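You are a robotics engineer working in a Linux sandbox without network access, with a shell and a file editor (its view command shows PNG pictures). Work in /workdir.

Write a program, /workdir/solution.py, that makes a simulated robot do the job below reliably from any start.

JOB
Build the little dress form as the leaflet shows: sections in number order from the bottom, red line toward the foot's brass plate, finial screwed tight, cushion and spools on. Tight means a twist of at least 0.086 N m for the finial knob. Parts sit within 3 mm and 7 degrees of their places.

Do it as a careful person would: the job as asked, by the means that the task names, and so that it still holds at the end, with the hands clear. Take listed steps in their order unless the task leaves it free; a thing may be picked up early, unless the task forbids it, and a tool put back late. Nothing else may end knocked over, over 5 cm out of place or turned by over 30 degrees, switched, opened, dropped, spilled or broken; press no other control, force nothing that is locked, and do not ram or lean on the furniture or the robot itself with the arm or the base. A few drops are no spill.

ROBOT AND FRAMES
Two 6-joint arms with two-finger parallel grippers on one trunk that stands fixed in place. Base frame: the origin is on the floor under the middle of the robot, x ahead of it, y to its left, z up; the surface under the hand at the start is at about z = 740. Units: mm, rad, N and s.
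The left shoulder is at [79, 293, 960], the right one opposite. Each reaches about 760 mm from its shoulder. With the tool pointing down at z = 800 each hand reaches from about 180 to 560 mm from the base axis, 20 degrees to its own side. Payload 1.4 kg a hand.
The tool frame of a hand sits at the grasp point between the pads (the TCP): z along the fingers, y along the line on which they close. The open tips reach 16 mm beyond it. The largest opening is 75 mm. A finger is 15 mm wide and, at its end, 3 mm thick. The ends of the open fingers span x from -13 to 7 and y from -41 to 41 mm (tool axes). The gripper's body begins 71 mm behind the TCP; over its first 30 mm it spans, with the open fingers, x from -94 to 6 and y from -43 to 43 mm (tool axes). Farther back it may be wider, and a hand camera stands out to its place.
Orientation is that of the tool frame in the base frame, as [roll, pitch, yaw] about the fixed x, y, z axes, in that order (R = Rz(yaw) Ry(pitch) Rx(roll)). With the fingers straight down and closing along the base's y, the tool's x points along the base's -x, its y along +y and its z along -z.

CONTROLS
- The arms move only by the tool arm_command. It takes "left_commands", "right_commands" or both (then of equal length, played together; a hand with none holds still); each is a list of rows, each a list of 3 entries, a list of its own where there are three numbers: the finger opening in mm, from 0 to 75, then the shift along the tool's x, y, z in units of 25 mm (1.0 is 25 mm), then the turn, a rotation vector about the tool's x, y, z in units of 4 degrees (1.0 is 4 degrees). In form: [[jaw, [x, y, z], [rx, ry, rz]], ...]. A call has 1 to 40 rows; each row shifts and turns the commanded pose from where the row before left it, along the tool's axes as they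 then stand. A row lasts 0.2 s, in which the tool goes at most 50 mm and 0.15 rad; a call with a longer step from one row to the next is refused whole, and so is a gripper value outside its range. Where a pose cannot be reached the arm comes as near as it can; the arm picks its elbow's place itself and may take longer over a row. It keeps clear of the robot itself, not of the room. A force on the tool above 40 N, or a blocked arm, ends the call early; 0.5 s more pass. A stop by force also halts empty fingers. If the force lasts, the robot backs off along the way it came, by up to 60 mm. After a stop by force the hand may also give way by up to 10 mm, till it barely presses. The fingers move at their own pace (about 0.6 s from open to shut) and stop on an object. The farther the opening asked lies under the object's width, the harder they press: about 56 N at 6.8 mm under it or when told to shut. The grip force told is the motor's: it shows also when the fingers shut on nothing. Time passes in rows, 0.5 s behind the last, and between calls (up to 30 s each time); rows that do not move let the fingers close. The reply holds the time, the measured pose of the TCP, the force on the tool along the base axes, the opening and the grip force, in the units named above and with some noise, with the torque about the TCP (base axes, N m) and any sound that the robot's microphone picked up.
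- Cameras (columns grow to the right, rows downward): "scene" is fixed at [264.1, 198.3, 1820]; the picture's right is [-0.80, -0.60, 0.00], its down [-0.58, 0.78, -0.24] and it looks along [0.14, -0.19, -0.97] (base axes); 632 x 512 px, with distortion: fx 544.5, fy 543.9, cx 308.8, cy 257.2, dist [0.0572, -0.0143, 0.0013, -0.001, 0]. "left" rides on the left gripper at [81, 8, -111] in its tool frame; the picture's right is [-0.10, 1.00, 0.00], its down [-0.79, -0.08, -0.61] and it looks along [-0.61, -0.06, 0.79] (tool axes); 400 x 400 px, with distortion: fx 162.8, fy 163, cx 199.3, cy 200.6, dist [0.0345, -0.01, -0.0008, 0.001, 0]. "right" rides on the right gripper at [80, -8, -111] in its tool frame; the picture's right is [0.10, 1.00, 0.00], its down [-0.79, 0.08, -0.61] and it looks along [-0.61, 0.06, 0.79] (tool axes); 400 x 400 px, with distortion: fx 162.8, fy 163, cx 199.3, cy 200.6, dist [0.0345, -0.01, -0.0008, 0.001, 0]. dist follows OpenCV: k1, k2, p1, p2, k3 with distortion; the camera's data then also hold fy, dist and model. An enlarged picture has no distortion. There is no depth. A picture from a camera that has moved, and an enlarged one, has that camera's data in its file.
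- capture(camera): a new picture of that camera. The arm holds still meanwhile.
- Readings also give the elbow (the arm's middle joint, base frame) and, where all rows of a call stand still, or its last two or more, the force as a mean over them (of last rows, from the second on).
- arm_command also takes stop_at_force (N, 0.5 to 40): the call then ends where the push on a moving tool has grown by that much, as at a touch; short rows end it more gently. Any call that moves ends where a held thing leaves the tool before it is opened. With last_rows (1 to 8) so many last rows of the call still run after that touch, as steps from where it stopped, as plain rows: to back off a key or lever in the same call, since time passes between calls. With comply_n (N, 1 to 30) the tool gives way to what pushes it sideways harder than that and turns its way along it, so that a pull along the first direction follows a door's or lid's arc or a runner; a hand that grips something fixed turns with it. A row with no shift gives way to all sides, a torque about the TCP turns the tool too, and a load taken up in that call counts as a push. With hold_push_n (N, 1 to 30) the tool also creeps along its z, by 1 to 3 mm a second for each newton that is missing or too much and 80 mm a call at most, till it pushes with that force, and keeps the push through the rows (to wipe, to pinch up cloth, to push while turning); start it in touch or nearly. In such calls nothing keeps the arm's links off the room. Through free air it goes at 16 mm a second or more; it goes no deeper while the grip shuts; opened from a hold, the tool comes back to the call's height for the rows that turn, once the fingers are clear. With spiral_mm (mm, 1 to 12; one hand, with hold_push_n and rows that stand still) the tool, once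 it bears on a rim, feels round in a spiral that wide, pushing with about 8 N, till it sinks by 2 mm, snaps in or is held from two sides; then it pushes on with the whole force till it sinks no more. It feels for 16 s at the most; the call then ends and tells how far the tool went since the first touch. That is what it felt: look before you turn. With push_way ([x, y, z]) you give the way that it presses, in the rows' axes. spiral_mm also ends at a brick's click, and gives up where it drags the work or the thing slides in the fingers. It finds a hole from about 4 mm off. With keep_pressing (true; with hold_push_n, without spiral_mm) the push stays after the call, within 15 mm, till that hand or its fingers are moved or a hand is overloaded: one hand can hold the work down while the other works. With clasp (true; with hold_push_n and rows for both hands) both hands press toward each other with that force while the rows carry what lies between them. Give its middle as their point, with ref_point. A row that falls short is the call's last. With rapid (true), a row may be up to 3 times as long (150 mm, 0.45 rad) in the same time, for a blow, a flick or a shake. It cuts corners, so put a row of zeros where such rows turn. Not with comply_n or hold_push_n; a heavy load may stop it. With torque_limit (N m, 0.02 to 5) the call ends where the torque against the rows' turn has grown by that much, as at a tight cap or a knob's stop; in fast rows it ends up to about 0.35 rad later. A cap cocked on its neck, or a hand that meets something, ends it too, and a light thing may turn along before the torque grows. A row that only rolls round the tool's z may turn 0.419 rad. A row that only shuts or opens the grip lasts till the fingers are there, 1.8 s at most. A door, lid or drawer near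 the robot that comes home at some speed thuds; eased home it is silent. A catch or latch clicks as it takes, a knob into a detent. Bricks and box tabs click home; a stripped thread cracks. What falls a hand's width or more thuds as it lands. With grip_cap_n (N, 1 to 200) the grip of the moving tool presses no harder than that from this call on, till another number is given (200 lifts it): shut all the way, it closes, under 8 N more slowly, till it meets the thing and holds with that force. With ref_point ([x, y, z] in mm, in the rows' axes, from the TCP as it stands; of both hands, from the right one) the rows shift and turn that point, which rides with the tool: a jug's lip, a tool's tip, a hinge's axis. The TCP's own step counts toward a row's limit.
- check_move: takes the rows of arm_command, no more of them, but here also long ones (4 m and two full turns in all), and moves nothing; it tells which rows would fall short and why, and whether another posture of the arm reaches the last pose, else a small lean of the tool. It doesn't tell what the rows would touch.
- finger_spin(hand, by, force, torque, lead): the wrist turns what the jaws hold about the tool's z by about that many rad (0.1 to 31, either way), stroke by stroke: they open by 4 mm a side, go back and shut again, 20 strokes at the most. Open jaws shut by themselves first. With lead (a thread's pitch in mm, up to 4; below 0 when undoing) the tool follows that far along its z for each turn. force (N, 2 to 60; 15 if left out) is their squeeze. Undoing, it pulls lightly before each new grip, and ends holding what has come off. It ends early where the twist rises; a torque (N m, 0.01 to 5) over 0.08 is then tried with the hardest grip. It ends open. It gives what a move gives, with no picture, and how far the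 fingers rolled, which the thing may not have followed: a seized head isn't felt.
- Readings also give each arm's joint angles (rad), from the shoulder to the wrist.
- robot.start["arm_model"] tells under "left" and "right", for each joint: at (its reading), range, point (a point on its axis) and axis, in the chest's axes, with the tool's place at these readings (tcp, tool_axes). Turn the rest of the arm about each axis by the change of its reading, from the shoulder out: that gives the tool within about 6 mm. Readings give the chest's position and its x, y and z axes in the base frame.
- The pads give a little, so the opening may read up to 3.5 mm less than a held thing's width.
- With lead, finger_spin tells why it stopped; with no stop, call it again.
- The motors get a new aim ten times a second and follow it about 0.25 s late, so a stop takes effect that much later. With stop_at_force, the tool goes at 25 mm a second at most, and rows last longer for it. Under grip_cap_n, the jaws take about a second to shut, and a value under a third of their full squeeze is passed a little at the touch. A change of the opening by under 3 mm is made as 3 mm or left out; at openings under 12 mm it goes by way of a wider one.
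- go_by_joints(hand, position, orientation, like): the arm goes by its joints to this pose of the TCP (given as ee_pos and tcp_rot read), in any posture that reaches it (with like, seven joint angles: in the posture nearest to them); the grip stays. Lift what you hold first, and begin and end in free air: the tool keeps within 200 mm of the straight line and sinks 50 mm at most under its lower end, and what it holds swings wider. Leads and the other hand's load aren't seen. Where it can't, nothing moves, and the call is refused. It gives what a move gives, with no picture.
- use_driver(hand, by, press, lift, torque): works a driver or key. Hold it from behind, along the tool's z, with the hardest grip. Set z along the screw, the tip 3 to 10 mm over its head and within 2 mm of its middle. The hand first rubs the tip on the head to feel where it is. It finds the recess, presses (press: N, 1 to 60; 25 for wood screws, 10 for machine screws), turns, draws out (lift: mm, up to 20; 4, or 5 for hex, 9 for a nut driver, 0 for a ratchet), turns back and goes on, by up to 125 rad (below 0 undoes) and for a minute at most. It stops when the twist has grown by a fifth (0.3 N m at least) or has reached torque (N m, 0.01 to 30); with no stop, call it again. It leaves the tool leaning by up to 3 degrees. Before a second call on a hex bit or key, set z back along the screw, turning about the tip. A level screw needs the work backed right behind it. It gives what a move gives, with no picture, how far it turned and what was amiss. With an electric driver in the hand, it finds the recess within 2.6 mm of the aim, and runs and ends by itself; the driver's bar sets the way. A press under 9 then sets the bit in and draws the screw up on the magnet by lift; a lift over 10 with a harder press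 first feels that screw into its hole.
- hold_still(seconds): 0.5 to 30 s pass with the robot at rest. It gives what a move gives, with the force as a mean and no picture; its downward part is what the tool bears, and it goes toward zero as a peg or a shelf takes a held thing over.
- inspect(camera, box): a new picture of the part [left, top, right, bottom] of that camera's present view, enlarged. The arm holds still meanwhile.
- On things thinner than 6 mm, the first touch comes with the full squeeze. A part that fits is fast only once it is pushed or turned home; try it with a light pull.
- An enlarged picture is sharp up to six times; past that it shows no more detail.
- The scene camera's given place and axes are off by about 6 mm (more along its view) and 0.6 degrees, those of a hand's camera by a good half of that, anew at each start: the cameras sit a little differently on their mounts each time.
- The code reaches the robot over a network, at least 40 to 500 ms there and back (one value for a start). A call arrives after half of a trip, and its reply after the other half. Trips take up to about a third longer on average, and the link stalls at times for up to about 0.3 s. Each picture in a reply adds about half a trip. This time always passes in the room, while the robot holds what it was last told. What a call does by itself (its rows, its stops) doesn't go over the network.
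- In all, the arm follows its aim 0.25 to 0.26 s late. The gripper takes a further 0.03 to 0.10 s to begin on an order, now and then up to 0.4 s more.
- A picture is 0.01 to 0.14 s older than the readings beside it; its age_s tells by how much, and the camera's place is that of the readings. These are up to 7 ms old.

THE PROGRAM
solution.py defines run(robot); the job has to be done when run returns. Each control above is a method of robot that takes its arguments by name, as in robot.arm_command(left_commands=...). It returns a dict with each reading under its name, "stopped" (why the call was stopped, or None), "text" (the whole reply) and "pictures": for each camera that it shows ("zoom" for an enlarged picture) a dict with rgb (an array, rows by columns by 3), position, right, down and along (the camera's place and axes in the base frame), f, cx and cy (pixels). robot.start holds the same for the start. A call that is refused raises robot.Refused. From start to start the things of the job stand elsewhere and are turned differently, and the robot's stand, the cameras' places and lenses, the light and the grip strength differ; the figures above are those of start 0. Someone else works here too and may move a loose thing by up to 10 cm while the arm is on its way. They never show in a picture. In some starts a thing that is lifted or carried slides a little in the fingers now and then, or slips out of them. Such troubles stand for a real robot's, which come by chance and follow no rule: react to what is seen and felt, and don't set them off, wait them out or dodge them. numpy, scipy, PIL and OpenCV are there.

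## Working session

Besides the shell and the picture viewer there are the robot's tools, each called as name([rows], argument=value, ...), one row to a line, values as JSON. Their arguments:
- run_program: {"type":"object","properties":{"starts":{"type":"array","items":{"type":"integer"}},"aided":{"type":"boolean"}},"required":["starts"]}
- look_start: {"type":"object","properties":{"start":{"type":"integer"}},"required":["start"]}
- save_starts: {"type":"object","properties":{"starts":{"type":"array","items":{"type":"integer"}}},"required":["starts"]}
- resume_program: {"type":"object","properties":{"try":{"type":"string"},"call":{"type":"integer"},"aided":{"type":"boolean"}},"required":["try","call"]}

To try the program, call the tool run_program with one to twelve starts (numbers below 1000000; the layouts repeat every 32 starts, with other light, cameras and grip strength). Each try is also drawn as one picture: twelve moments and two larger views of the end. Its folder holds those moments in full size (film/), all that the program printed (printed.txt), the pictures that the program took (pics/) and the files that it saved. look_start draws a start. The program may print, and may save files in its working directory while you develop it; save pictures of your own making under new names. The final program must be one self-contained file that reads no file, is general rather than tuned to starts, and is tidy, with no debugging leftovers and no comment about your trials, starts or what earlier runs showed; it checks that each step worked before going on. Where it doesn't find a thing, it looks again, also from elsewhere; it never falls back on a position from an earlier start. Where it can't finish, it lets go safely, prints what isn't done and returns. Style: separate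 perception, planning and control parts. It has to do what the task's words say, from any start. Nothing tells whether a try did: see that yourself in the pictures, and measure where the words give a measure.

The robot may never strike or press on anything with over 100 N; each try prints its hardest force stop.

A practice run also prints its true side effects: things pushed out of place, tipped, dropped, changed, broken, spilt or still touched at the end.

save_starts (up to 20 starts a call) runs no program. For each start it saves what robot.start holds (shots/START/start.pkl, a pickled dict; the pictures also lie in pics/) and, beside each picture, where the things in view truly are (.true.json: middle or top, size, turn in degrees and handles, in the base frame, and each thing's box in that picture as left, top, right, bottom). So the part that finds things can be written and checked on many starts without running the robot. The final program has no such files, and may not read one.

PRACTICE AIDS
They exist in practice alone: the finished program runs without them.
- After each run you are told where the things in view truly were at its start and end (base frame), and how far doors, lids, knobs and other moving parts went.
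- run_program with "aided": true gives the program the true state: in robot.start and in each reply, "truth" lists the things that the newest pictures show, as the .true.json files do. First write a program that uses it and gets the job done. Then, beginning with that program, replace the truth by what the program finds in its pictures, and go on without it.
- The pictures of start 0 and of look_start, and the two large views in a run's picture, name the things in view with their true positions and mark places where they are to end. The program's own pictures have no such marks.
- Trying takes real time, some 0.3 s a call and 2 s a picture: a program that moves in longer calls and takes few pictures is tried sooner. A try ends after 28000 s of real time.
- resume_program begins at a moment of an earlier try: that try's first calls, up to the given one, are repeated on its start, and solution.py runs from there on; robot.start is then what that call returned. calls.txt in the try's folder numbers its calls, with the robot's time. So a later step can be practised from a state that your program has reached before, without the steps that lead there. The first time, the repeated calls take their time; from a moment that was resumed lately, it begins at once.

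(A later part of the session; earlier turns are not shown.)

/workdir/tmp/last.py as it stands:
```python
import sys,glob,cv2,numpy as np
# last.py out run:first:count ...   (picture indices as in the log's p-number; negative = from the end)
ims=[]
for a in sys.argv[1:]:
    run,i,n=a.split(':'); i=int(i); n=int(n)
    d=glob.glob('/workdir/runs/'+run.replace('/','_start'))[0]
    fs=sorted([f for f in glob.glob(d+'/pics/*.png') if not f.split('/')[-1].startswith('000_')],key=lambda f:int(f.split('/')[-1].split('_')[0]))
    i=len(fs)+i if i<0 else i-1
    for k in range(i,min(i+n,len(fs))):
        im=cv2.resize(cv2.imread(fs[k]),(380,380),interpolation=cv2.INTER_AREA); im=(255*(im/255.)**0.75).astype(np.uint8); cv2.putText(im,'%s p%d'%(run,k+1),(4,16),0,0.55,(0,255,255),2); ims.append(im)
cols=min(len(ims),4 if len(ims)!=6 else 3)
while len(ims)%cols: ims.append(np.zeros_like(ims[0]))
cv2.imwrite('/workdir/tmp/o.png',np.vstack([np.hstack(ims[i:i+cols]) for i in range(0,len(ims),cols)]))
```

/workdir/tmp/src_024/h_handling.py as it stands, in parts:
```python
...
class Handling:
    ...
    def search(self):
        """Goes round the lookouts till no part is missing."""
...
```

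run_program(starts=[1,2,3,4,5,6,7,8,9,10,11,13], aided=true)

```text
start 1: the program ran to its end; ended at 394 s after 210 calls; force stops 0; side effects: form cushion is still touched; picture: runs/024_start1/film.png
truly, at the start (base frame, mm): iron foot middle [609.0, -149.0, 763.0], turned -173.0 degrees; pin cushion ring middle [666.0, 395.0, 750.0], turned -152.0 degrees; turned pole middle [309.0, 117.0, 786.0], turned 61.0 degrees; hem board middle [391.0, 45.0, 753.0], turned 49.0 degrees; hem section middle [485.0, -311.0, 754.0], turned -156.0 degrees; hip section middle [384.0, 262.0, 754.0], turned 8.0 degrees; seat section middle [308.0, -133.0, 754.0], turned 125.0 degrees; belly section middle [589.0, 114.0, 754.0], turned -83.0 degrees; waist section middle [305.0, -264.0, 754.0], turned 180.0 degrees; rib section middle [365.0, 391.0, 754.0], turned 29.0 degrees; bust section middle [427.0, -146.0, 754.0], turned -118.0 degrees; shoulder section middle [551.0, 8.0, 763.0], turned -107.0 degrees; neck piece middle [580.0, 242.0, 749.0], turned 171.0 degrees; short thread spool middle [718.0, -345.0, 756.0], turned -53.0 degrees; short thread spool middle [351.0, -348.0, 756.0], turned -46.0 degrees; finial knob middle [397.0, -51.0, 754.0], turned 73.0 degrees
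truly, at the end (base frame, mm): iron foot middle [346.0, -2.0, 763.0], turned -90.0 degrees; pin cushion ring middle [249.0, 428.0, 991.0], turned -123.0 degrees; turned pole middle [483.0, 216.0, 786.0], turned 70.0 degrees; hem board middle [475.0, 89.0, 753.0], turned 37.0 degrees; hem section middle [485.0, -311.0, 754.0], turned -156.0 degrees; hip section middle [384.0, 262.0, 754.0], turned 8.0 degrees; seat section middle [417.0, -423.0, 755.0], turned 121.0 degrees; belly section middle [589.0, 114.0, 754.0], turned -83.0 degrees; waist section middle [305.0, -264.0, 754.0], turned 180.0 degrees; rib section middle [365.0, 391.0, 754.0], turned 29.0 degrees; bust section middle [427.0, -146.0, 754.0], turned -118.0 degrees; shoulder section middle [551.0, 8.0, 763.0], turned -107.0 degrees; neck piece middle [580.0, 242.0, 749.0], turned 171.0 degrees; short thread spool middle [347.0, 59.0, 768.0], turned 51.0 degrees; short thread spool middle [351.0, -348.0, 756.0], turned -46.0 degrees; finial knob middle [399.0, -263.0, 754.0], turned 57.0 degrees
Setback: the hem board isn't where it was
Setback: the cushion isn't in the hand as it should be
Setback: there is nowhere to put the cushion down
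Setback: there is nowhere to put the cushion down
Setback: there is nowhere to put the cushion down
Setback: there is nowhere to put the cushion down
Not finished: not on the form: cushion, yellow spool, pole, hem board, section 1, section 2, section 3, section 4, section 5, section 6, section 7, shoulder, neck, finial.

start 2: the program ran to its end; ended at 1773 s after 874 calls; force stops 0; side effects: none; picture: runs/024_start2/film.png
truly, at the start (base frame, mm): iron foot middle [502.0, 49.0, 763.0], turned -92.0 degrees; pin cushion ring middle [592.0, 213.0, 750.0], turned -11.0 degrees; turned pole middle [693.0, 352.0, 786.0], turned -66.0 degrees; hem board middle [363.0, 18.0, 753.0], turned -152.0 degrees; hem section middle [444.0, -265.0, 754.0], turned 130.0 degrees; hip section middle [322.0, 343.0, 754.0], turned -48.0 degrees; seat section middle [338.0, -155.0, 754.0], turned 174.0 degrees; belly section middle [623.0, 90.0, 754.0], turned 70.0 degrees; waist section middle [312.0, -351.0, 754.0], turned 151.0 degrees; rib section middle [556.0, 418.0, 755.0], turned 70.0 degrees; bust section middle [622.0, -190.0, 754.0], turned -89.0 degrees; shoulder section middle [431.0, 277.0, 763.0], turned 110.0 degrees; neck piece middle [390.0, -86.0, 749.0], turned -100.0 degrees; short thread spool middle [551.0, -252.0, 756.0], turned 49.0 degrees; short thread spool middle [737.0, -183.0, 756.0], turned -64.0 degrees; finial knob middle [350.0, -243.0, 754.0], turned -60.0 degrees
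truly, at the end (base frame, mm): iron foot middle [347.0, -2.0, 763.0], turned -91.0 degrees; pin cushion ring middle [347.0, -1.0, 762.0], turned -107.0 degrees; turned pole middle [347.0, -2.0, 800.0], turned 179.0 degrees; hem board middle [348.0, -3.0, 847.0], turned -90.0 degrees; hem section middle [349.0, -3.0, 866.0], turned -91.0 degrees; hip section middle [349.0, -3.0, 887.0], turned -91.0 degrees; seat section middle [349.0, -4.0, 908.0], turned -91.0 degrees; belly section middle [348.0, -4.0, 929.0], turned -91.0 degrees; waist section middle [346.0, -4.0, 950.0], turned -91.0 degrees; rib section middle [343.0, -4.0, 971.0], turned -92.0 degrees; bust section middle [343.0, -4.0, 992.0], turned -92.0 degrees; shoulder section middle [347.0, -4.0, 1022.0], turned -91.0 degrees; neck piece middle [348.0, -4.0, 1028.0], turned -102.0 degrees; short thread spool middle [348.0, 61.0, 768.0], turned 106.0 degrees; short thread spool middle [347.0, -63.0, 768.0], turned -8.0 degrees; finial knob middle [348.0, -4.0, 1051.0], turned -34.0 degrees
Setback: the section 4 isn't between the fingers
Setback: the fingers didn't close on the pole
Setback: the fingers didn't close on the pole
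Setback: the fingers didn't close on the pole
Setback: the section 4 and its seat don't both show where they should
The dress form is built and its finial is tight.

start 3: the program ran to its end; ended at 1366 s after 751 calls; force stops 0; side effects: none; picture: runs/024_start3/film.png
truly, at the start (base frame, mm): iron foot middle [473.0, -121.0, 763.0], turned -87.0 degrees; pin cushion ring middle [590.0, -11.0, 750.0], turned -105.0 degrees; turned pole middle [739.0, 58.0, 786.0], turned -126.0 degrees; hem board middle [403.0, -332.0, 753.0], turned 91.0 degrees; hem section middle [366.0, -479.0, 754.0], turned -23.0 degrees; hip section middle [311.0, 114.0, 754.0], turned -38.0 degrees; seat section middle [334.0, -80.0, 755.0], turned 131.0 degrees; belly section middle [710.0, 131.0, 754.0], turned -136.0 degrees; waist section middle [750.0, -506.0, 754.0], turned 40.0 degrees; rib section middle [477.0, 243.0, 754.0], turned -160.0 degrees; bust section middle [321.0, -269.0, 754.0], turned 82.0 degrees; shoulder section middle [473.0, 70.0, 763.0], turned -38.0 degrees; neck piece middle [591.0, -153.0, 749.0], turned -49.0 degrees; short thread spool middle [475.0, -415.0, 756.0], turned -46.0 degrees; short thread spool middle [524.0, -502.0, 756.0], turned -40.0 degrees; finial knob middle [603.0, -307.0, 754.0], turned -12.0 degrees
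truly, at the end (base frame, mm): iron foot middle [354.0, -27.0, 763.0], turned -90.0 degrees; pin cushion ring middle [354.0, -28.0, 762.0], turned -11.0 degrees; hem section middle [355.0, -27.0, 866.0], turned -91.0 degrees; hip section middle [356.0, -27.0, 887.0], turned -91.0 degrees; seat section middle [355.0, -27.0, 908.0], turned -91.0 degrees; belly section middle [353.0, -27.0, 929.0], turned -91.0 degrees; waist section middle [750.0, -506.0, 754.0], turned 40.0 degrees; rib section middle [519.0, 214.0, 755.0], turned 70.0 degrees; bust section middle [355.0, -605.0, 754.0], turned 54.0 degrees; shoulder section middle [473.0, 70.0, 763.0], turned -38.0 degrees; neck piece middle [591.0, -153.0, 749.0], turned -49.0 degrees; short thread spool middle [354.0, 36.0, 768.0], turned 35.0 degrees; short thread spool middle [354.0, -89.0, 768.0], turned 36.0 degrees; finial knob middle [432.0, -364.0, 754.0], turned 4.0 degrees; short diamond point middle [398.0, 460.0, 788.0], turned -90.0 degrees; pearl middle [388.0, 347.0, 750.0], turned -90.0 degrees
Setback: stopped in row 10 (right hand): the held thing left the tool; the commanded pose is now the measured one
Setback: the section 1 isn't in the hand as it should be
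Setback: there is no free way
Not finished: not on the form: section 5, section 6, section 7, shoulder, neck, finial.

start 4: the program ran to its end; ended at 1510 s after 868 calls; force stops 0; side effects: none; picture: runs/024_start4/film.png
truly, at the start (base frame, mm): iron foot middle [496.0, -53.0, 763.0], turned -90.0 degrees; pin cushion ring middle [607.0, 116.0, 750.0], turned 28.0 degrees; turned pole middle [281.0, 185.0, 786.0], turned 132.0 degrees; hem board middle [360.0, -90.0, 753.0], turned 150.0 degrees; hem section middle [318.0, -449.0, 754.0], turned -45.0 degrees; hip section middle [272.0, 112.0, 754.0], turned -10.0 degrees; seat section middle [341.0, -322.0, 755.0], turned 10.0 degrees; belly section middle [426.0, 251.0, 754.0], turned -43.0 degrees; waist section middle [263.0, -53.0, 754.0], turned -100.0 degrees; rib section middle [311.0, 263.0, 754.0], turned -80.0 degrees; bust section middle [451.0, -262.0, 754.0], turned -125.0 degrees; shoulder section middle [497.0, 105.0, 763.0], turned -40.0 degrees; neck piece middle [631.0, -250.0, 749.0], turned 51.0 degrees; short thread spool middle [438.0, -373.0, 756.0], turned -44.0 degrees; short thread spool middle [569.0, -437.0, 756.0], turned 176.0 degrees; finial knob middle [330.0, -237.0, 754.0], turned -110.0 degrees
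truly, at the end (base frame, mm): iron foot middle [346.0, -2.0, 763.0], turned -90.0 degrees; pin cushion ring middle [346.0, -1.0, 762.0], turned -33.0 degrees; turned pole middle [346.0, -2.0, 800.0], turned 90.0 degrees; hem board middle [347.0, -1.0, 847.0], turned -90.0 degrees; hem section middle [348.0, -1.0, 866.0], turned -90.0 degrees; hip section middle [349.0, -1.0, 887.0], turned -90.0 degrees; seat section middle [348.0, -1.0, 908.0], turned -90.0 degrees; belly section middle [347.0, 0.0, 929.0], turned -90.0 degrees; waist section middle [345.0, 0.0, 950.0], turned -90.0 degrees; rib section middle [342.0, 0.0, 971.0], turned -90.0 degrees; bust section middle [342.0, 0.0, 992.0], turned -90.0 degrees; shoulder section middle [345.0, 0.0, 1022.0], turned -90.0 degrees; neck piece middle [346.0, 0.0, 1028.0], turned 142.0 degrees; short thread spool middle [346.0, 61.0, 768.0], turned 19.0 degrees; short thread spool middle [347.0, -64.0, 768.0], turned -119.0 degrees; finial knob middle [346.0, 0.0, 1051.0], turned -107.0 degrees
Setback: the section 3 and its seat don't both show where they should
The dress form is built and its finial is tight.

start 5: the program ran to its end; ended at 1809 s after 917 calls; force stops 0; side effects: none; picture: runs/024_start5/film.png
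truly, at the start (base frame, mm): iron foot middle [500.0, -123.0, 763.0], turned -90.0 degrees; pin cushion ring middle [573.0, 22.0, 750.0], turned 150.0 degrees; turned pole middle [473.0, 283.0, 786.0], turned -158.0 degrees; hem board middle [352.0, -123.0, 753.0], turned -101.0 degrees; hem section middle [454.0, -504.0, 754.0], turned 16.0 degrees; hip section middle [347.0, 39.0, 754.0], turned 131.0 degrees; seat section middle [341.0, -309.0, 754.0], turned 146.0 degrees; belly section middle [438.0, 173.0, 754.0], turned 15.0 degrees; waist section middle [353.0, -510.0, 755.0], turned -105.0 degrees; rib section middle [331.0, 193.0, 754.0], turned 51.0 degrees; bust section middle [440.0, -315.0, 754.0], turned -90.0 degrees; shoulder section middle [463.0, 58.0, 763.0], turned -121.0 degrees; neck piece middle [597.0, -167.0, 749.0], turned 170.0 degrees; short thread spool middle [621.0, -98.0, 756.0], turned -53.0 degrees; short thread spool middle [514.0, -289.0, 756.0], turned 150.0 degrees; finial knob middle [659.0, -434.0, 754.0], turned -129.0 degrees
truly, at the end (base frame, mm): iron foot middle [347.0, 6.0, 763.0], turned -89.0 degrees; pin cushion ring middle [347.0, 7.0, 762.0], turned 103.0 degrees; turned pole middle [347.0, 6.0, 800.0], turned 93.0 degrees; hem board middle [348.0, 6.0, 847.0], turned -88.0 degrees; hem section middle [349.0, 6.0, 866.0], turned -88.0 degrees; hip section middle [349.0, 6.0, 887.0], turned -89.0 degrees; seat section middle [349.0, 7.0, 908.0], turned -88.0 degrees; belly section middle [347.0, 7.0, 929.0], turned -89.0 degrees; waist section middle [346.0, 7.0, 950.0], turned -89.0 degrees; rib section middle [342.0, 7.0, 971.0], turned -90.0 degrees; bust section middle [342.0, 7.0, 992.0], turned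 -90.0 degrees; shoulder section middle [346.0, 7.0, 1022.0], turned -90.0 degrees; neck piece middle [347.0, 7.0, 1028.0], turned -130.0 degrees; short thread spool middle [346.0, 69.0, 768.0], turned 5.0 degrees; short thread spool middle [348.0, -55.0, 768.0], turned -176.0 degrees; finial knob middle [347.0, 7.0, 1051.0], turned -52.0 degrees
Setback: the pole won't go on
The dress form is built and its finial is tight.

start 6: the program ran to its end; ended at 1637 s after 857 calls; force stops 0; side effects: none; picture: runs/024_start6/film.png
truly, at the start (base frame, mm): iron foot middle [484.0, 47.0, 763.0], turned -82.0 degrees; pin cushion ring middle [456.0, 192.0, 750.0], turned -105.0 degrees; turned pole middle [487.0, 324.0, 786.0], turned -176.0 degrees; hem board middle [357.0, -8.0, 753.0], turned -111.0 degrees; hem section middle [560.0, -379.0, 754.0], turned -111.0 degrees; hip section middle [321.0, 162.0, 754.0], turned -115.0 degrees; seat section middle [369.0, -105.0, 754.0], turned 174.0 degrees; belly section middle [393.0, 452.0, 754.0], turned -155.0 degrees; waist section middle [407.0, -291.0, 755.0], turned -44.0 degrees; rib section middle [325.0, 305.0, 754.0], turned -131.0 degrees; bust section middle [497.0, -110.0, 754.0], turned -75.0 degrees; shoulder section middle [622.0, 129.0, 763.0], turned -110.0 degrees; neck piece middle [463.0, -195.0, 749.0], turned -109.0 degrees; short thread spool middle [609.0, 34.0, 756.0], turned -61.0 degrees; short thread spool middle [677.0, -73.0, 756.0], turned 60.0 degrees; finial knob middle [647.0, -196.0, 754.0], turned -114.0 degrees
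truly, at the end (base frame, mm): iron foot middle [344.0, -4.0, 763.0], turned -90.0 degrees; pin cushion ring middle [344.0, -3.0, 762.0], turned -165.0 degrees; turned pole middle [344.0, -3.0, 800.0], turned 90.0 degrees; hem board middle [345.0, -3.0, 847.0], turned -89.0 degrees; hem section middle [346.0, -4.0, 866.0], turned -89.0 degrees; hip section middle [347.0, -4.0, 887.0], turned -90.0 degrees; seat section middle [346.0, -4.0, 908.0], turned -90.0 degrees; belly section middle [345.0, -4.0, 929.0], turned -90.0 degrees; waist section middle [343.0, -4.0, 950.0], turned -90.0 degrees; rib section middle [340.0, -5.0, 971.0], turned -90.0 degrees; bust section middle [340.0, -5.0, 992.0], turned -90.0 degrees; shoulder section middle [344.0, -5.0, 1022.0], turned -90.0 degrees; neck piece middle [345.0, -5.0, 1028.0], turned -151.0 degrees; short thread spool middle [345.0, 58.0, 768.0], turned -69.0 degrees; short thread spool middle [344.0, -66.0, 768.0], turned 149.0 degrees; finial knob middle [345.0, -5.0, 1051.0], turned -65.0 degrees
Setback: the hem board and its seat don't both show where they should
Setback: the hem board and its seat don't both show where they should
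Setback: the hem board and its seat don't both show where they should
Setback: the hem board and its seat don't both show where they should
Setback: the hem board and its seat don't both show where they should
Setback: the hem board and its seat don't both show where they should
Setback: stopped in row 11 (right hand): the held thing left the tool; the commanded pose is now the measured one
The dress form is built and its finial is tight.

start 7: the program ran to its end; ended at 2055 s after 1074 calls; force stops 0; side effects: none; picture: runs/024_start7/film.png
truly, at the start (base frame, mm): iron foot middle [658.0, -201.0, 763.0], turned -6.0 degrees; pin cushion ring middle [381.0, 43.0, 750.0], turned -92.0 degrees; turned pole middle [472.0, 154.0, 786.0], turned 101.0 degrees; hem board middle [400.0, -234.0, 753.0], turned 89.0 degrees; hem section middle [505.0, -400.0, 755.0], turned 1.0 degrees; hip section middle [407.0, 301.0, 754.0], turned -43.0 degrees; seat section middle [515.0, -68.0, 754.0], turned 84.0 degrees; belly section middle [641.0, 49.0, 754.0], turned 175.0 degrees; waist section middle [386.0, -355.0, 754.0], turned 120.0 degrees; rib section middle [375.0, 169.0, 754.0], turned -66.0 degrees; bust section middle [494.0, -237.0, 754.0], turned -176.0 degrees; shoulder section middle [696.0, -51.0, 763.0], turned -168.0 degrees; neck piece middle [668.0, -304.0, 749.0], turned 85.0 degrees; short thread spool middle [760.0, -429.0, 756.0], turned 45.0 degrees; short thread spool middle [347.0, -459.0, 756.0], turned -121.0 degrees; finial knob middle [371.0, -32.0, 754.0], turned 7.0 degrees
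truly, at the end (base frame, mm): iron foot middle [349.0, 6.0, 763.0], turned -89.0 degrees; pin cushion ring middle [350.0, 6.0, 762.0], turned -97.0 degrees; turned pole middle [349.0, 6.0, 800.0], turned 1.0 degrees; hem board middle [351.0, 6.0, 847.0], turned -89.0 degrees; hem section middle [352.0, 6.0, 866.0], turned -89.0 degrees; hip section middle [352.0, 7.0, 887.0], turned -89.0 degrees; seat section middle [352.0, 7.0, 908.0], turned -89.0 degrees; belly section middle [350.0, 7.0, 929.0], turned -89.0 degrees; waist section middle [349.0, 7.0, 950.0], turned -89.0 degrees; rib section middle [345.0, 7.0, 971.0], turned -89.0 degrees; bust section middle [345.0, 7.0, 992.0], turned -89.0 degrees; shoulder section middle [349.0, 7.0, 1022.0], turned -89.0 degrees; neck piece middle [350.0, 7.0, 1028.0], turned 120.0 degrees; short thread spool middle [349.0, 68.0, 768.0], turned 105.0 degrees; short thread spool middle [351.0, -57.0, 768.0], turned -27.0 degrees; finial knob middle [350.0, 7.0, 1051.0], turned 25.0 degrees
Setback: stopped in row 11 (right hand): the arm was blocked; the commanded pose is now the measured one
Setback: the blue spool isn't between the fingers
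Setback: the blue spool won't go on
Setback: the yellow spool won't go on
Setback: stopped in row 13 (right hand): the held thing left the tool; the commanded pose is now the measured one
Setback: the section 7 isn't in the hand as it should be
The dress form is built and its finial is tight.

start 8: the program ran to its end; ended at 2102 s after 1006 calls; force stops 1, the hardest at 40 N; side effects: none; picture: runs/024_start8/film.png
truly, at the start (base frame, mm): iron foot middle [517.0, -151.0, 763.0], turned 156.0 degrees; pin cushion ring middle [320.0, 30.0, 750.0], turned 74.0 degrees; turned pole middle [443.0, 152.0, 786.0], turned -176.0 degrees; hem board middle [328.0, -79.0, 753.0], turned 42.0 degrees; hem section middle [574.0, -488.0, 754.0], turned 82.0 degrees; hip section middle [276.0, 153.0, 754.0], turned -143.0 degrees; seat section middle [300.0, -200.0, 754.0], turned -60.0 degrees; belly section middle [455.0, 276.0, 754.0], turned 37.0 degrees; waist section middle [346.0, -363.0, 755.0], turned -103.0 degrees; rib section middle [648.0, 193.0, 754.0], turned 157.0 degrees; bust section middle [515.0, -354.0, 754.0], turned 149.0 degrees; shoulder section middle [449.0, 31.0, 763.0], turned -135.0 degrees; neck piece middle [545.0, -16.0, 749.0], turned -146.0 degrees; short thread spool middle [249.0, -452.0, 756.0], turned -173.0 degrees; short thread spool middle [489.0, -457.0, 756.0], turned 76.0 degrees; finial knob middle [645.0, -382.0, 754.0], turned -177.0 degrees
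truly, at the end (base frame, mm): iron foot middle [346.0, 7.0, 763.0], turned -90.0 degrees; pin cushion ring middle [348.0, 6.0, 762.0], turned 112.0 degrees; turned pole middle [347.0, 7.0, 800.0], turned 90.0 degrees; hem board middle [348.0, 7.0, 847.0], turned -90.0 degrees; hem section middle [349.0, 7.0, 866.0], turned -90.0 degrees; hip section middle [349.0, 7.0, 887.0], turned -90.0 degrees; seat section middle [349.0, 7.0, 908.0], turned -90.0 degrees; belly section middle [347.0, 7.0, 929.0], turned -90.0 degrees; waist section middle [346.0, 7.0, 950.0], turned -90.0 degrees; rib section middle [342.0, 7.0, 971.0], turned -90.0 degrees; bust section middle [343.0, 6.0, 992.0], turned -90.0 degrees; shoulder section middle [347.0, 6.0, 1022.0], turned -90.0 degrees; neck piece middle [348.0, 6.0, 1028.0], turned -143.0 degrees; short thread spool middle [346.0, 69.0, 768.0], turned -37.0 degrees; short thread spool middle [347.0, -55.0, 768.0], turned 145.0 degrees; finial knob middle [348.0, 6.0, 1051.0], turned -160.0 degrees
Setback: stopped in row 1 (left hand): the force on the tool passed its limit at 40 N (the readings are from after the stop); the commanded pose is now the measured one
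Setback: the section 1 isn't between the fingers
Setback: the blue spool won't go on
Setback: the pole won't go on
The dress form is built and its finial is tight.

start 9: the program ran to its end; ended at 738 s after 319 calls; force stops 0; side effects: form pole is still touched; picture: runs/024_start9/film.png
truly, at the start (base frame, mm): iron foot middle [527.0, 38.0, 763.0], turned -175.0 degrees; pin cushion ring middle [625.0, 310.0, 750.0], turned 11.0 degrees; turned pole middle [265.0, 274.0, 786.0], turned 161.0 degrees; hem board middle [335.0, 34.0, 753.0], turned -77.0 degrees; hem section middle [462.0, -272.0, 755.0], turned -91.0 degrees; hip section middle [276.0, 183.0, 754.0], turned 131.0 degrees; seat section middle [291.0, -62.0, 754.0], turned -175.0 degrees; belly section middle [364.0, 420.0, 754.0], turned 68.0 degrees; waist section middle [516.0, -76.0, 755.0], turned -164.0 degrees; rib section middle [446.0, 336.0, 754.0], turned -89.0 degrees; bust section middle [392.0, -144.0, 754.0], turned -91.0 degrees; shoulder section middle [477.0, 187.0, 763.0], turned 120.0 degrees; neck piece middle [270.0, -178.0, 749.0], turned 109.0 degrees; short thread spool middle [311.0, -271.0, 756.0], turned -25.0 degrees; short thread spool middle [592.0, -114.0, 756.0], turned 116.0 degrees; finial knob middle [405.0, -6.0, 754.0], turned -3.0 degrees
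truly, at the end (base frame, mm): iron foot middle [346.0, 1.0, 763.0], turned -90.0 degrees; pin cushion ring middle [346.0, 3.0, 762.0], turned -36.0 degrees; turned pole middle [265.0, 271.0, 851.0], turned 161.0 degrees; hem board middle [420.0, -422.0, 753.0], turned 162.0 degrees; hem section middle [462.0, -272.0, 755.0], turned -91.0 degrees; hip section middle [542.0, 439.0, 754.0], turned 96.0 degrees; seat section middle [364.0, 259.0, 755.0], turned -48.0 degrees; belly section middle [364.0, 420.0, 754.0], turned 68.0 degrees; waist section middle [516.0, -76.0, 755.0], turned -164.0 degrees; rib section middle [421.0, 333.0, 755.0], turned -13.0 degrees; bust section middle [392.0, -144.0, 754.0], turned -91.0 degrees; shoulder section middle [544.0, 177.0, 763.0], turned 26.0 degrees; neck piece middle [270.0, -178.0, 749.0], turned 109.0 degrees; short thread spool middle [347.0, 64.0, 768.0], turned -31.0 degrees; short thread spool middle [346.0, -61.0, 768.0], turned -154.0 degrees; finial knob middle [542.0, -181.0, 754.0], turned -26.0 degrees
Setback: there is no free way
Setback: there is no free way
Setback: there is no free way
Setback: there is no free way
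Setback: there is no free way
Setback: there is no free way
Not finished: not on the form: pole, hem board, section 1, section 2, section 3, section 4, section 5, section 6, section 7, shoulder, neck, finial.

start 10: the program ran to its end; ended at 720 s after 419 calls; force stops 0; side effects: form board is still touched; picture: runs/024_start10/film.png
truly, at the start (base frame, mm): iron foot middle [472.0, -129.0, 763.0], turned -100.0 degrees; pin cushion ring middle [567.0, 41.0, 750.0], turned -9.0 degrees; turned pole middle [598.0, -167.0, 786.0], turned -102.0 degrees; hem board middle [266.0, -25.0, 753.0], turned -144.0 degrees; hem section middle [604.0, -296.0, 755.0], turned -93.0 degrees; hip section middle [388.0, 111.0, 754.0], turned -109.0 degrees; seat section middle [309.0, -375.0, 754.0], turned 150.0 degrees; belly section middle [594.0, 282.0, 754.0], turned -41.0 degrees; waist section middle [304.0, -270.0, 754.0], turned -11.0 degrees; rib section middle [401.0, 251.0, 754.0], turned -54.0 degrees; bust section middle [581.0, -505.0, 754.0], turned 85.0 degrees; shoulder section middle [676.0, 163.0, 763.0], turned 19.0 degrees; neck piece middle [468.0, 15.0, 749.0], turned 58.0 degrees; short thread spool middle [421.0, -312.0, 756.0], turned -156.0 degrees; short thread spool middle [417.0, -389.0, 756.0], turned 12.0 degrees; finial knob middle [365.0, -157.0, 754.0], turned -79.0 degrees
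truly, at the end (base frame, mm): iron foot middle [350.0, -2.0, 763.0], turned -90.0 degrees; pin cushion ring middle [350.0, -1.0, 762.0], turned -83.0 degrees; turned pole middle [350.0, -2.0, 800.0], turned 0.0 degrees; hem board middle [246.0, 427.0, 988.0], turned 33.0 degrees; hem section middle [564.0, -387.0, 755.0], turned -149.0 degrees; hip section middle [504.0, -287.0, 754.0], turned -178.0 degrees; seat section middle [309.0, -375.0, 754.0], turned 150.0 degrees; belly section middle [528.0, 296.0, 755.0], turned -20.0 degrees; waist section middle [321.0, -264.0, 755.0], turned -91.0 degrees; rib section middle [401.0, 251.0, 754.0], turned -54.0 degrees; bust section middle [581.0, -505.0, 754.0], turned 85.0 degrees; shoulder section middle [676.0, 163.0, 763.0], turned 19.0 degrees; neck piece middle [468.0, 15.0, 749.0], turned 58.0 degrees; short thread spool middle [351.0, 61.0, 768.0], turned -101.0 degrees; short thread spool middle [351.0, -63.0, 768.0], turned 65.0 degrees; finial knob middle [365.0, -157.0, 754.0], turned -79.0 degrees
Setback: the hem board and its seat don't both show where they should
Setback: the hem board and its seat don't both show where they should
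Setback: the hem board and its seat don't both show where they should
Setback: the hem board and its seat don't both show where they should
Setback: the hem board and its seat don't both show where they should
Setback: the hem board and its seat don't both show where they should
Setback: the hem board and its seat don't both show where they should
Setback: the hem board and its seat don't both show where they should
Setback: there is nowhere to put the hem board down
Setback: there is nowhere to put the hem board down
Setback: there is nowhere to put the hem board down
Setback: there is nowhere to put the hem board down
Not finished: not on the form: hem board, section 1, section 2, section 3, section 4, section 5, section 6, section 7, shoulder, neck, finial.

start 11: the program ran to its end; ended at 976 s after 581 calls; force stops 0; side effects: form board is still touched; picture: runs/024_start11/film.png
truly, at the start (base frame, mm): iron foot middle [556.0, -71.0, 763.0], turned -179.0 degrees; pin cushion ring middle [595.0, 123.0, 750.0], turned 93.0 degrees; turned pole middle [681.0, 29.0, 786.0], turned 15.0 degrees; hem board middle [498.0, -233.0, 753.0], turned -3.0 degrees; hem section middle [668.0, -385.0, 755.0], turned 175.0 degrees; hip section middle [320.0, 108.0, 754.0], turned -168.0 degrees; seat section middle [383.0, -252.0, 755.0], turned -162.0 degrees; belly section middle [420.0, 206.0, 754.0], turned -1.0 degrees; waist section middle [395.0, -435.0, 754.0], turned -116.0 degrees; rib section middle [306.0, 233.0, 754.0], turned 79.0 degrees; bust section middle [556.0, -333.0, 754.0], turned -3.0 degrees; shoulder section middle [460.0, 105.0, 763.0], turned -103.0 degrees; neck piece middle [396.0, -35.0, 749.0], turned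 -152.0 degrees; short thread spool middle [393.0, -101.0, 756.0], turned 65.0 degrees; short thread spool middle [665.0, -202.0, 756.0], turned 91.0 degrees; finial knob middle [585.0, 31.0, 754.0], turned 19.0 degrees
truly, at the end (base frame, mm): iron foot middle [346.0, 8.0, 763.0], turned -89.0 degrees; pin cushion ring middle [346.0, 9.0, 762.0], turned 62.0 degrees; turned pole middle [346.0, 8.0, 800.0], turned 1.0 degrees; hem board middle [252.0, 440.0, 998.0], turned 34.0 degrees; hem section middle [668.0, -385.0, 755.0], turned 175.0 degrees; hip section middle [436.0, 346.0, 754.0], turned -73.0 degrees; seat section middle [383.0, -252.0, 755.0], turned -162.0 degrees; belly section middle [420.0, 206.0, 754.0], turned -1.0 degrees; waist section middle [395.0, -435.0, 754.0], turned -116.0 degrees; rib section middle [306.0, 233.0, 754.0], turned 79.0 degrees; bust section middle [538.0, -332.0, 754.0], turned -83.0 degrees; shoulder section middle [460.0, 105.0, 763.0], turned -103.0 degrees; neck piece middle [496.0, 265.0, 749.0], turned -125.0 degrees; short thread spool middle [345.0, 70.0, 768.0], turned 17.0 degrees; short thread spool middle [347.0, -55.0, 768.0], turned 167.0 degrees; finial knob middle [585.0, 31.0, 754.0], turned 19.0 degrees
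Setback: can't find: pole
Setback: the hem board and its seat don't both show where they should
Setback: the hem board and its seat don't both show where they should
Setback: the hem board and its seat don't both show where they should
Setback: the hem board and its seat don't both show where they should
Setback: the hem board and its seat don't both show where they should
Setback: the hem board and its seat don't both show where they should
Setback: the hem board and its seat don't both show where they should
Setback: the hem board and its seat don't both show where they should
Setback: there is nowhere to put the hem board down
Setback: there is nowhere to put the hem board down
Setback: there is nowhere to put the hem board down
Setback: there is nowhere to put the hem board down
Not finished: not on the form: hem board, section 1, section 2, section 3, section 4, section 5, section 6, section 7, shoulder, neck, finial.

start 13: the program ran to its end; ended at 961 s after 499 calls; force stops 0; side effects: none; picture: runs/024_start13/film.png
truly, at the start (base frame, mm): iron foot middle [524.0, 93.0, 763.0], turned -80.0 degrees; pin cushion ring middle [654.0, 275.0, 750.0], turned -40.0 degrees; turned pole middle [554.0, 300.0, 786.0], turned 107.0 degrees; hem board middle [365.0, 89.0, 753.0], turned -114.0 degrees; hem section middle [647.0, -125.0, 755.0], turned 150.0 degrees; hip section middle [351.0, 229.0, 754.0], turned 42.0 degrees; seat section middle [448.0, -153.0, 754.0], turned 96.0 degrees; belly section middle [612.0, 503.0, 754.0], turned 174.0 degrees; waist section middle [438.0, -276.0, 754.0], turned -107.0 degrees; rib section middle [464.0, 255.0, 754.0], turned 158.0 degrees; bust section middle [710.0, 30.0, 754.0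], turned 66.0 degrees; shoulder section middle [667.0, 135.0, 763.0], turned -168.0 degrees; neck piece middle [418.0, -39.0, 749.0], turned 97.0 degrees; short thread spool middle [354.0, -167.0, 756.0], turned 132.0 degrees; short thread spool middle [635.0, 20.0, 756.0], turned 80.0 degrees; finial knob middle [612.0, -228.0, 754.0], turned 167.0 degrees
truly, at the end (base frame, mm): iron foot middle [357.0, 32.0, 763.0], turned -90.0 degrees; pin cushion ring middle [357.0, 34.0, 762.0], turned -134.0 degrees; turned pole middle [357.0, 32.0, 800.0], turned 88.0 degrees; hem board middle [358.0, 32.0, 847.0], turned -91.0 degrees; hem section middle [647.0, -125.0, 755.0], turned 150.0 degrees; hip section middle [351.0, 229.0, 754.0], turned 42.0 degrees; seat section middle [448.0, -153.0, 754.0], turned 96.0 degrees; belly section middle [453.0, 509.0, 755.0], turned 127.0 degrees; waist section middle [438.0, -276.0, 754.0], turned -107.0 degrees; rib section middle [450.0, 290.0, 755.0], turned -102.0 degrees; bust section middle [517.0, 365.0, 754.0], turned 29.0 degrees; shoulder section middle [667.0, 135.0, 763.0], turned -168.0 degrees; neck piece middle [542.0, -190.0, 749.0], turned 41.0 degrees; short thread spool middle [356.0, 94.0, 768.0], turned 148.0 degrees; short thread spool middle [356.0, -30.0, 768.0], turned 49.0 degrees; finial knob middle [612.0, -228.0, 754.0], turned 167.0 degrees
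Setback: the blue spool won't go on
Setback: the hem board and its seat don't both show where they should
Setback: the hem board and its seat don't both show where they should
Setback: the hem board and its seat don't both show where they should
Setback: the hem board and its seat don't both show where they should
Setback: the hem board and its seat don't both show where they should
Setback: the hem board and its seat don't both show where they should
Setback: the hem board and its seat don't both show where they should
Setback: the hem board and its seat don't both show where they should
Not finished: not on the form: hem board, section 1, section 2, section 3, section 4, section 5, section 6, section 7, shoulder, neck, finial.
```

```bash
cd /workdir; cat > tmp/ctx.py <<'E'
import sys,re,glob
# ctx.py run/start pattern before after [nth...]
f=glob.glob('/workdir/runs/'+sys.argv[1].replace('/','_start'))[0]+'/log.txt'; L=[l.rstrip() for l in open(f) if 'TRUTH' not in l]
hits=[i for i,l in enumerate(L) if re.search(sys.argv[2],l)]
for n in map(int,sys.argv[5:] or [0]):
    i=hits[n]
    for l in L[max(0,i-int(sys.argv[3])):i+int(sys.argv[4])+1]: print(re.sub(r' +',' ',l)[:170])
    print('--')
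E
python3 tmp/ctx.py 024/10 "SETBACK the hem" 12 3; python3 tmp/ctx.py 024/13 "SETBACK the hem" 10 0 0 -1;  python3 tmp/ctx.py 024/6 "SETBACK the hem" 8 0
```

```text
[c327 p150 t605] down 8.70 [0.2 0. 8.8] force [-0.5 -0.3 -0.5]
[c328 p150 t606] down 3.70 [0.3 0. 3.1] force [ 1.2 -1.3 0.9]
[c329 p150 t608] down -3.00 [-0.8 -0.4 -0.6] force [-1.9 -0.5 2.6]
[c330 p151 t608] measure hem board q=0.92 n=339 px=0.19 True 1.06 chi=0
[c330 p151 t608] measure pole q=0.79 n=25 px=0.22 True 0.98 chi=4
[c330 p151 t608] seated [ 0.1 0.5 -0.6 -0.2 -0. -0. ]
[c333 p152 t610] measure hem board q=0.92 n=350 px=0.21 True 2.88 chi=2
[c333 p152 t610] measure pole q=0.00 n=0 px=0.24 False 1.08 chi=2
[c334 p153 t610] measure hem board q=0.91 n=347 px=0.22 True 1.08 chi=2
[c334 p153 t610] measure pole q=0.00 n=0 px=0.25 False 1.91 chi=2
[c335 p154 t610] measure hem board q=0.90 n=344 px=0.22 True 1.07 chi=0
[c335 p154 t610] measure pole q=0.00 n=0 px=0.25 False 4.60 chi=0
[c335 p154 t610] SETBACK the hem board and its seat don't both show where they should
[c338 p155 t614] measure shoulder q=0.69 n=40 px=2.14 True 2.10 chi=2
[c338 p155 t614] measure hem board q=0.84 n=94 px=1.11 True 0.88 chi=6
[c338 p155 t614] measure section 6 q=0.46 n=19 px=2.74 False 0.96 chi=6
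--
[c424 p176 t858] down -3.00 [ 0.3 0.4 -0.6] force [-0.3 0.9 2.5]
[c425 p177 t858] measure hem board q=0.82 n=300 px=0.20 True 1.07 chi=0
[c425 p177 t858] measure pole q=0.75 n=20 px=0.23 True 1.01 chi=2
[c425 p177 t858] seated [ 0.2 0.2 -0.3 0. -0. 0.2]
[c428 p178 t862] measure hem board q=0.81 n=310 px=0.22 True 2.86 chi=1
[c428 p178 t862] measure pole q=0.00 n=0 px=0.25 False 1.08 chi=1
[c429 p179 t862] measure hem board q=0.80 n=306 px=0.22 True 1.09 chi=0
[c429 p179 t862] measure pole q=0.00 n=0 px=0.25 False 1.90 chi=0
[c430 p180 t862] measure hem board q=0.82 n=313 px=0.22 True 1.07 chi=0
[c430 p180 t862] measure pole q=0.00 n=0 px=0.25 False 4.60 chi=0
[c430 p180 t862] SETBACK the hem board and its seat don't both show where they should
--
[c493 p219 t953] measure section 3 q=0.78 n=43 px=2.16 True 0.74 chi=1
[c493 p219 t953] measure section 5 q=0.65 n=25 px=2.89 True 0.80 chi=1
[c493 p219 t953] measure finial q=0.95 n=21 px=2.52 True 0.71 chi=0
[c493 p219 t953] measure neck q=0.80 n=20 px=2.33 True 0.68 chi=1
[c494 p220 t953] measure hem board q=0.95 n=358 px=0.22 True 1.12 chi=0
[c494 p220 t953] measure pole q=0.00 n=0 px=0.24 False 11.97 chi=0
[c495 p221 t953] measure hem board q=0.95 n=357 px=0.22 True 1.08 chi=0
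[c495 p221 t953] measure pole q=0.00 n=0 px=0.24 False 12.08 chi=0
[c496 p222 t953] measure hem board q=0.94 n=353 px=0.22 True 1.07 chi=0
[c496 p222 t953] measure pole q=0.00 n=0 px=0.24 False 12.78 chi=0
[c496 p222 t953] SETBACK the hem board and its seat don't both show where they should
--
[c270 p124 t536] measure pole q=0.90 n=28 px=0.23 True 1.01 chi=1
[c270 p124 t536] seated [-0. 0.2 -0.6 -0.1 -0.2 -0.2]
[c273 p125 t540] measure hem board q=0.93 n=353 px=0.21 True 2.92 chi=1
[c273 p125 t540] measure pole q=0.00 n=0 px=0.25 False 1.10 chi=1
[c274 p126 t540] measure hem board q=0.93 n=354 px=0.22 True 1.09 chi=12
[c274 p126 t540] measure pole q=0.00 n=0 px=0.25 False 1.92 chi=12
[c275 p127 t540] measure hem board q=0.93 n=354 px=0.22 True 1.07 chi=0
[c275 p127 t540] measure pole q=0.00 n=0 px=0.25 False 4.61 chi=0
[c275 p127 t540] SETBACK the hem board and its seat don't both show where they should
--
```

```bash
cd /workdir; python3 tmp/ctx.py 024/1 "SETBACK the cushion" 12 14;  python3 tmp/ctx.py 024/9 "SETBACK there is no free" 8 3; python3 tmp/ctx.py 024/2 "SETBACK the fingers" 7 0 0 1 2; python3 tmp/ctx.py 024/2 "gripped pole" 0 2 -1 -2; python3 tmp/ctx.py 024/2 "SETBACK the section 4" 7 1 0 1
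```

```text
[c188 p92 t347] ===== add cushion
[c188 p92 t347] plan cushion True left 4.36 0.58
[c191 p93 t359] measure cushion q=0.54 n=166 px=0.22 True 2.91 chi=1
[c193 p94 t365] settle [0.8 1.2 2. ]
[c195 p95 t366] measure cushion q=0.52 n=159 px=0.23 True 1.60 chi=2
[c195 p95 t366] at [-1.7 0.1 -5.7]
[c196 p95 t371] settle [ 0.5 -0.5 1.6]
[c197 p95 t375] settle [-0.5 0.2 1.1]
[c198 p95 t378] gripped cushion gap 56.00 width 57.80 force [-1.3 0.1 0. ] moved [-0.5 0.2 0.9]
[c200 p96 t379] measure cushion q=0.50 n=147 px=0.23 False 3.31 chi=2
[c200 p96 t379] measure cushion q=0.52 n=112 px=0.23 False 7.75 chi=2
[c200 p96 t379] measure cushion q=0.57 n=123 px=0.23 False 16.02 chi=2
[c200 p96 t379] SETBACK the cushion isn't in the hand as it should be
[c203 p97 t383] measure cushion q=0.72 n=159 px=0.23 True 16.69 chi=10
[c203 p97 t383] SETBACK there is nowhere to put the cushion down
[c205 p98 t385] measure cushion q=0.71 n=163 px=0.22 True 4.70 chi=0
[c205 p98 t385] SETBACK there is nowhere to put the cushion down
[c207 p99 t386] measure cushion q=0.71 n=160 px=0.22 True 4.69 chi=0
[c207 p99 t386] SETBACK there is nowhere to put the cushion down
[c209 p100 t388] measure cushion q=0.72 n=164 px=0.22 True 4.69 chi=0
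[c209 p100 t388] SETBACK there is nowhere to put the cushion down
[c210 p100 t394] END ['blue spool'] False False
[c210 p100 t394] cpu 35.25
--
[c303 p132 t703] measure section 4 q=0.78 n=37 px=2.17 True 0.72 chi=1
[c304 p132 t710] settle [ 4.1 -1.2 3.2]
[c305 p132 t714] settle [ -1.3 -1.7 -10.2]
[c307 p133 t716] measure pole q=0.77 n=233 px=0.29 True 1.75 chi=1
[c307 p133 t716] at [-0.6 -0.7 -0.6]
[c308 p133 t718] gripped pole gap 10.80 width 11.40 force [ 0.1 -2.4 0.9] moved [-1. -0.3 -0.2]
[c310 p134 t720] measure pole q=0.75 n=198 px=0.30 True 2.78 chi=1
[c310 p134 t720] lifted pole gap 10.80 force [-0.8 -3.1 -1.7] slid [-0.6 0.2 0.8 0.4 0.3 0.6]
[c310 p134 t720] SETBACK there is no free way
[c313 p135 t726] measure pole q=0.71 n=188 px=0.29 True 3.95 chi=0
[c313 p135 t726] SETBACK there is no free way
[c315 p136 t730] measure pole q=0.72 n=187 px=0.29 True 3.95 chi=0
--
[c282 p128 t586] settle [0.8 0.4 4.6]
[c283 p128 t590] settle [-2.6 -1.2 -4.3]
[c285 p129 t592] measure pole q=0.79 n=248 px=0.31 True 1.80 chi=2
[c285 p129 t592] at [-1.6 0.7 -5.2]
[c286 p129 t597] settle [-1.5 -0.2 -4.8]
[c287 p129 t601] settle [ 1.9 -0.2 4.7]
[c288 p129 t603] gripped pole gap 21.70 width 11.40 force [1.7 0.9 0.9] moved [ 1.8 -0.2 4.3]
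[c288 p129 t603] SETBACK the fingers didn't close on the pole
--
[c294 p131 t610] measure pole q=0.61 n=169 px=0.30 True 2.44 chi=3
[c296 p132 t616] settle [ 1.1 -0.8 -0.4]
[c298 p133 t618] measure pole q=0.68 n=212 px=0.31 True 1.83 chi=2
[c298 p133 t618] at [-1.5 -1.4 -3.2]
[c299 p133 t622] settle [-2.5 -0.6 0.2]
[c300 p133 t626] settle [0.4 0.6 4. ]
[c301 p133 t628] gripped pole gap 22.00 width 11.40 force [ 0.2 -0.3 -0.7] moved [0.1 0.2 2.2]
[c301 p133 t628] SETBACK the fingers didn't close on the pole
--
[c305 p134 t632] plan pole True left 6.01 0.76
[c307 p135 t635] measure pole q=0.65 n=182 px=0.30 True 2.39 chi=2
[c309 p136 t641] settle [-0.4 -1.2 -0.2]
[c311 p137 t642] measure pole q=0.71 n=220 px=0.31 True 1.74 chi=1
[c311 p137 t642] at [-0.6 -1.9 -4.7]
[c312 p137 t647] settle [-0.9 -0.4 0.9]
[c313 p137 t649] gripped pole gap 21.70 width 11.40 force [-0.1 0.1 -0.6] moved [ 0.4 -0.2 1.6]
[c313 p137 t649] SETBACK the fingers didn't close on the pole
--
[c326 p141 t674] gripped pole gap 10.80 width 11.40 force [0.2 0.2 0.3] moved [ 0. -0.1 0.2]
[c328 p142 t676] measure pole q=0.75 n=211 px=0.31 True 2.78 chi=0
[c328 p142 t676] lifted pole gap 10.80 force [-1.2 0.6 -0.8] slid [ 0. -0.1 0.1 0.1 0.3 0.2]
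--
[c313 p137 t649] gripped pole gap 21.70 width 11.40 force [-0.1 0.1 -0.6] moved [ 0.4 -0.2 1.6]
[c313 p137 t649] SETBACK the fingers didn't close on the pole
[c317 p138 t654] measure pole q=0.65 n=70 px=0.97 True 1.29 chi=16
--
[c132 p71 t230] plan section 4 False left 6.98 0.58
[c134 p72 t250] measure section 4 q=0.98 n=391 px=0.24 True 3.11 chi=3
[c135 p73 t250] measure yellow spool q=0.65 n=31 px=1.94 True 1.71 chi=4
[c136 p73 t256] settle [-1.7 0.1 1.2]
[c138 p74 t257] measure section 4 q=0.00 n=2 px=0.25 False 1.63 chi=4
[c138 p74 t257] measure section 4 q=0.00 n=2 px=0.25 False 3.76 chi=4
[c138 p74 t257] measure section 4 q=0.06 n=19 px=0.25 False 7.75 chi=4
[c138 p74 t257] SETBACK the section 4 isn't between the fingers
[c141 p75 t261] measure section 4 q=0.00 n=0 px=1.03 False 7.80 chi=4
--
[c480 p201 t1005] seated [-1.2 0.3 -0.2 0. 0.4 -0.2]
[c483 p202 t1008] measure section 4 q=0.85 n=276 px=0.25 True 2.73 chi=0
[c483 p202 t1008] measure section 3 q=0.39 n=43 px=0.27 False 1.10 chi=0
[c484 p203 t1008] measure section 4 q=0.87 n=278 px=0.25 True 1.02 chi=2
[c484 p203 t1008] measure section 3 q=0.29 n=46 px=0.27 False 2.07 chi=2
[c485 p204 t1008] measure section 4 q=0.85 n=277 px=0.25 True 0.99 chi=1
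[c485 p204 t1008] measure section 3 q=0.30 n=55 px=0.27 False 5.10 chi=1
[c485 p204 t1008] SETBACK the section 4 and its seat don't both show where they should
[c488 p205 t1013] measure section 7 q=0.92 n=61 px=2.34 True 2.02 chi=2
--
```

```bash
cd /workdir; python3 tmp/ctx.py 024/8 "STOPPED" 9 1;  python3 tmp/ctx.py 024/7 "STOPPED" 6 1 0; python3 tmp/ctx.py 024/8 "SETBACK the section 1" 8 0; python3 tmp/ctx.py 024/7 "SETBACK the blue spool isn" 8 0; python3 tmp/last.py 024/2:72:4 024/1:95:2 024/2:203:1 024/9:134:1
```

```text
[c110 p70 t173] gripped hem board gap 55.40 width 56.00 force [-0.3 -0.8 0.8] moved [0.2 0.9 1. ]
[c112 p71 t175] measure hem board q=0.92 n=351 px=0.25 True 4.19 chi=2
[c112 p71 t175] lifted hem board gap 55.40 force [-0.2 0.3 -1.1] slid [-0.1 0.2 2.3 -0.6 -0. 0. ]
[c114 p72 t182] measure section 2 q=0.83 n=131 px=1.09 True 1.87 chi=1
[c114 p72 t182] measure cushion q=0.82 n=28 px=2.66 True 1.86 chi=2
[c114 p72 t182] measure yellow spool q=0.64 n=20 px=3.37 True 1.58 chi=2
[c115 p73 t182] measure hem board q=0.94 n=357 px=0.25 True 2.99 chi=0
[c116 p73 t188] settle [ 0.2 -0.4 1. ]
[c118 p73 t191] down [-0.6 -0.5 -0.8] [-1.9 0.4 4.9]
[c119 p73 t192] STOPPED arm_command stopped in row 1 (left hand): the force on the tool passed its limit at 40 N (the readings are from after the stop); the commanded pos
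[c119 p73 t192] SETBACK stopped in row 1 (left hand): the force on the tool passed its limit at 40 N (the readings are from after the stop); the commanded pose is now the
--
[c137 p90 t181] settle [-1.1 -2.6 -3.4]
[c138 p90 t186] settle [0. 0.3 1. ]
[c140 p91 t187] measure foot q=0.48 n=163 px=0.43 True 2.12 chi=4
[c140 p91 t187] at [ 0.1 -0.4 -1.6]
[c141 p91 t191] settle [-0.8 0.1 0.3]
[c142 p91 t192] gripped foot gap 20.00 width 20.00 force [-0.7 -0.1 -0.4] moved [-0.7 -0.1 0.2]
[c143 p91 t196] STOPPED arm_command stopped in row 11 (right hand): the arm was blocked; the commanded pose is now the measured one
[c143 p91 t196] SETBACK stopped in row 11 (right hand): the arm was blocked; the commanded pose is now the measured one
--
[c176 p91 t314] plan section 1 False right 6.45 0.48
[c178 p92 t337] measure section 1 q=0.97 n=389 px=0.30 True 3.23 chi=0
[c179 p93 t337] measure finial q=0.93 n=49 px=1.08 True 1.30 chi=1
[c180 p93 t343] settle [ 2.3 0.3 10.1]
[c181 p93 t347] settle [-0.7 0.4 2.4]
[c183 p94 t349] measure section 1 q=0.00 n=1 px=0.30 False 1.67 chi=1
[c183 p94 t349] measure section 1 q=0.01 n=2 px=0.30 False 3.96 chi=1
[c183 p94 t349] measure section 1 q=0.00 n=1 px=0.30 False 8.21 chi=1
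[c183 p94 t349] SETBACK the section 1 isn't between the fingers
--
[c242 p123 t415] plan blue spool True None inf None
[c242 p123 t415] plan blue spool False right 7.24 0.97
[c245 p124 t427] measure blue spool q=0.81 n=252 px=0.20 True 2.86 chi=1
[c247 p125 t432] settle [-3.5 -4.1 -4.2]
[c248 p125 t437] settle [ 1.1 -0.2 4.7]
[c250 p126 t438] measure blue spool q=0.44 n=134 px=0.17 False 1.66 chi=1
[c250 p126 t438] measure blue spool q=0.44 n=136 px=0.17 False 3.42 chi=1
[c250 p126 t438] measure blue spool q=0.50 n=151 px=0.17 False 6.88 chi=1
[c250 p126 t438] SETBACK the blue spool isn't between the fingers
--
```

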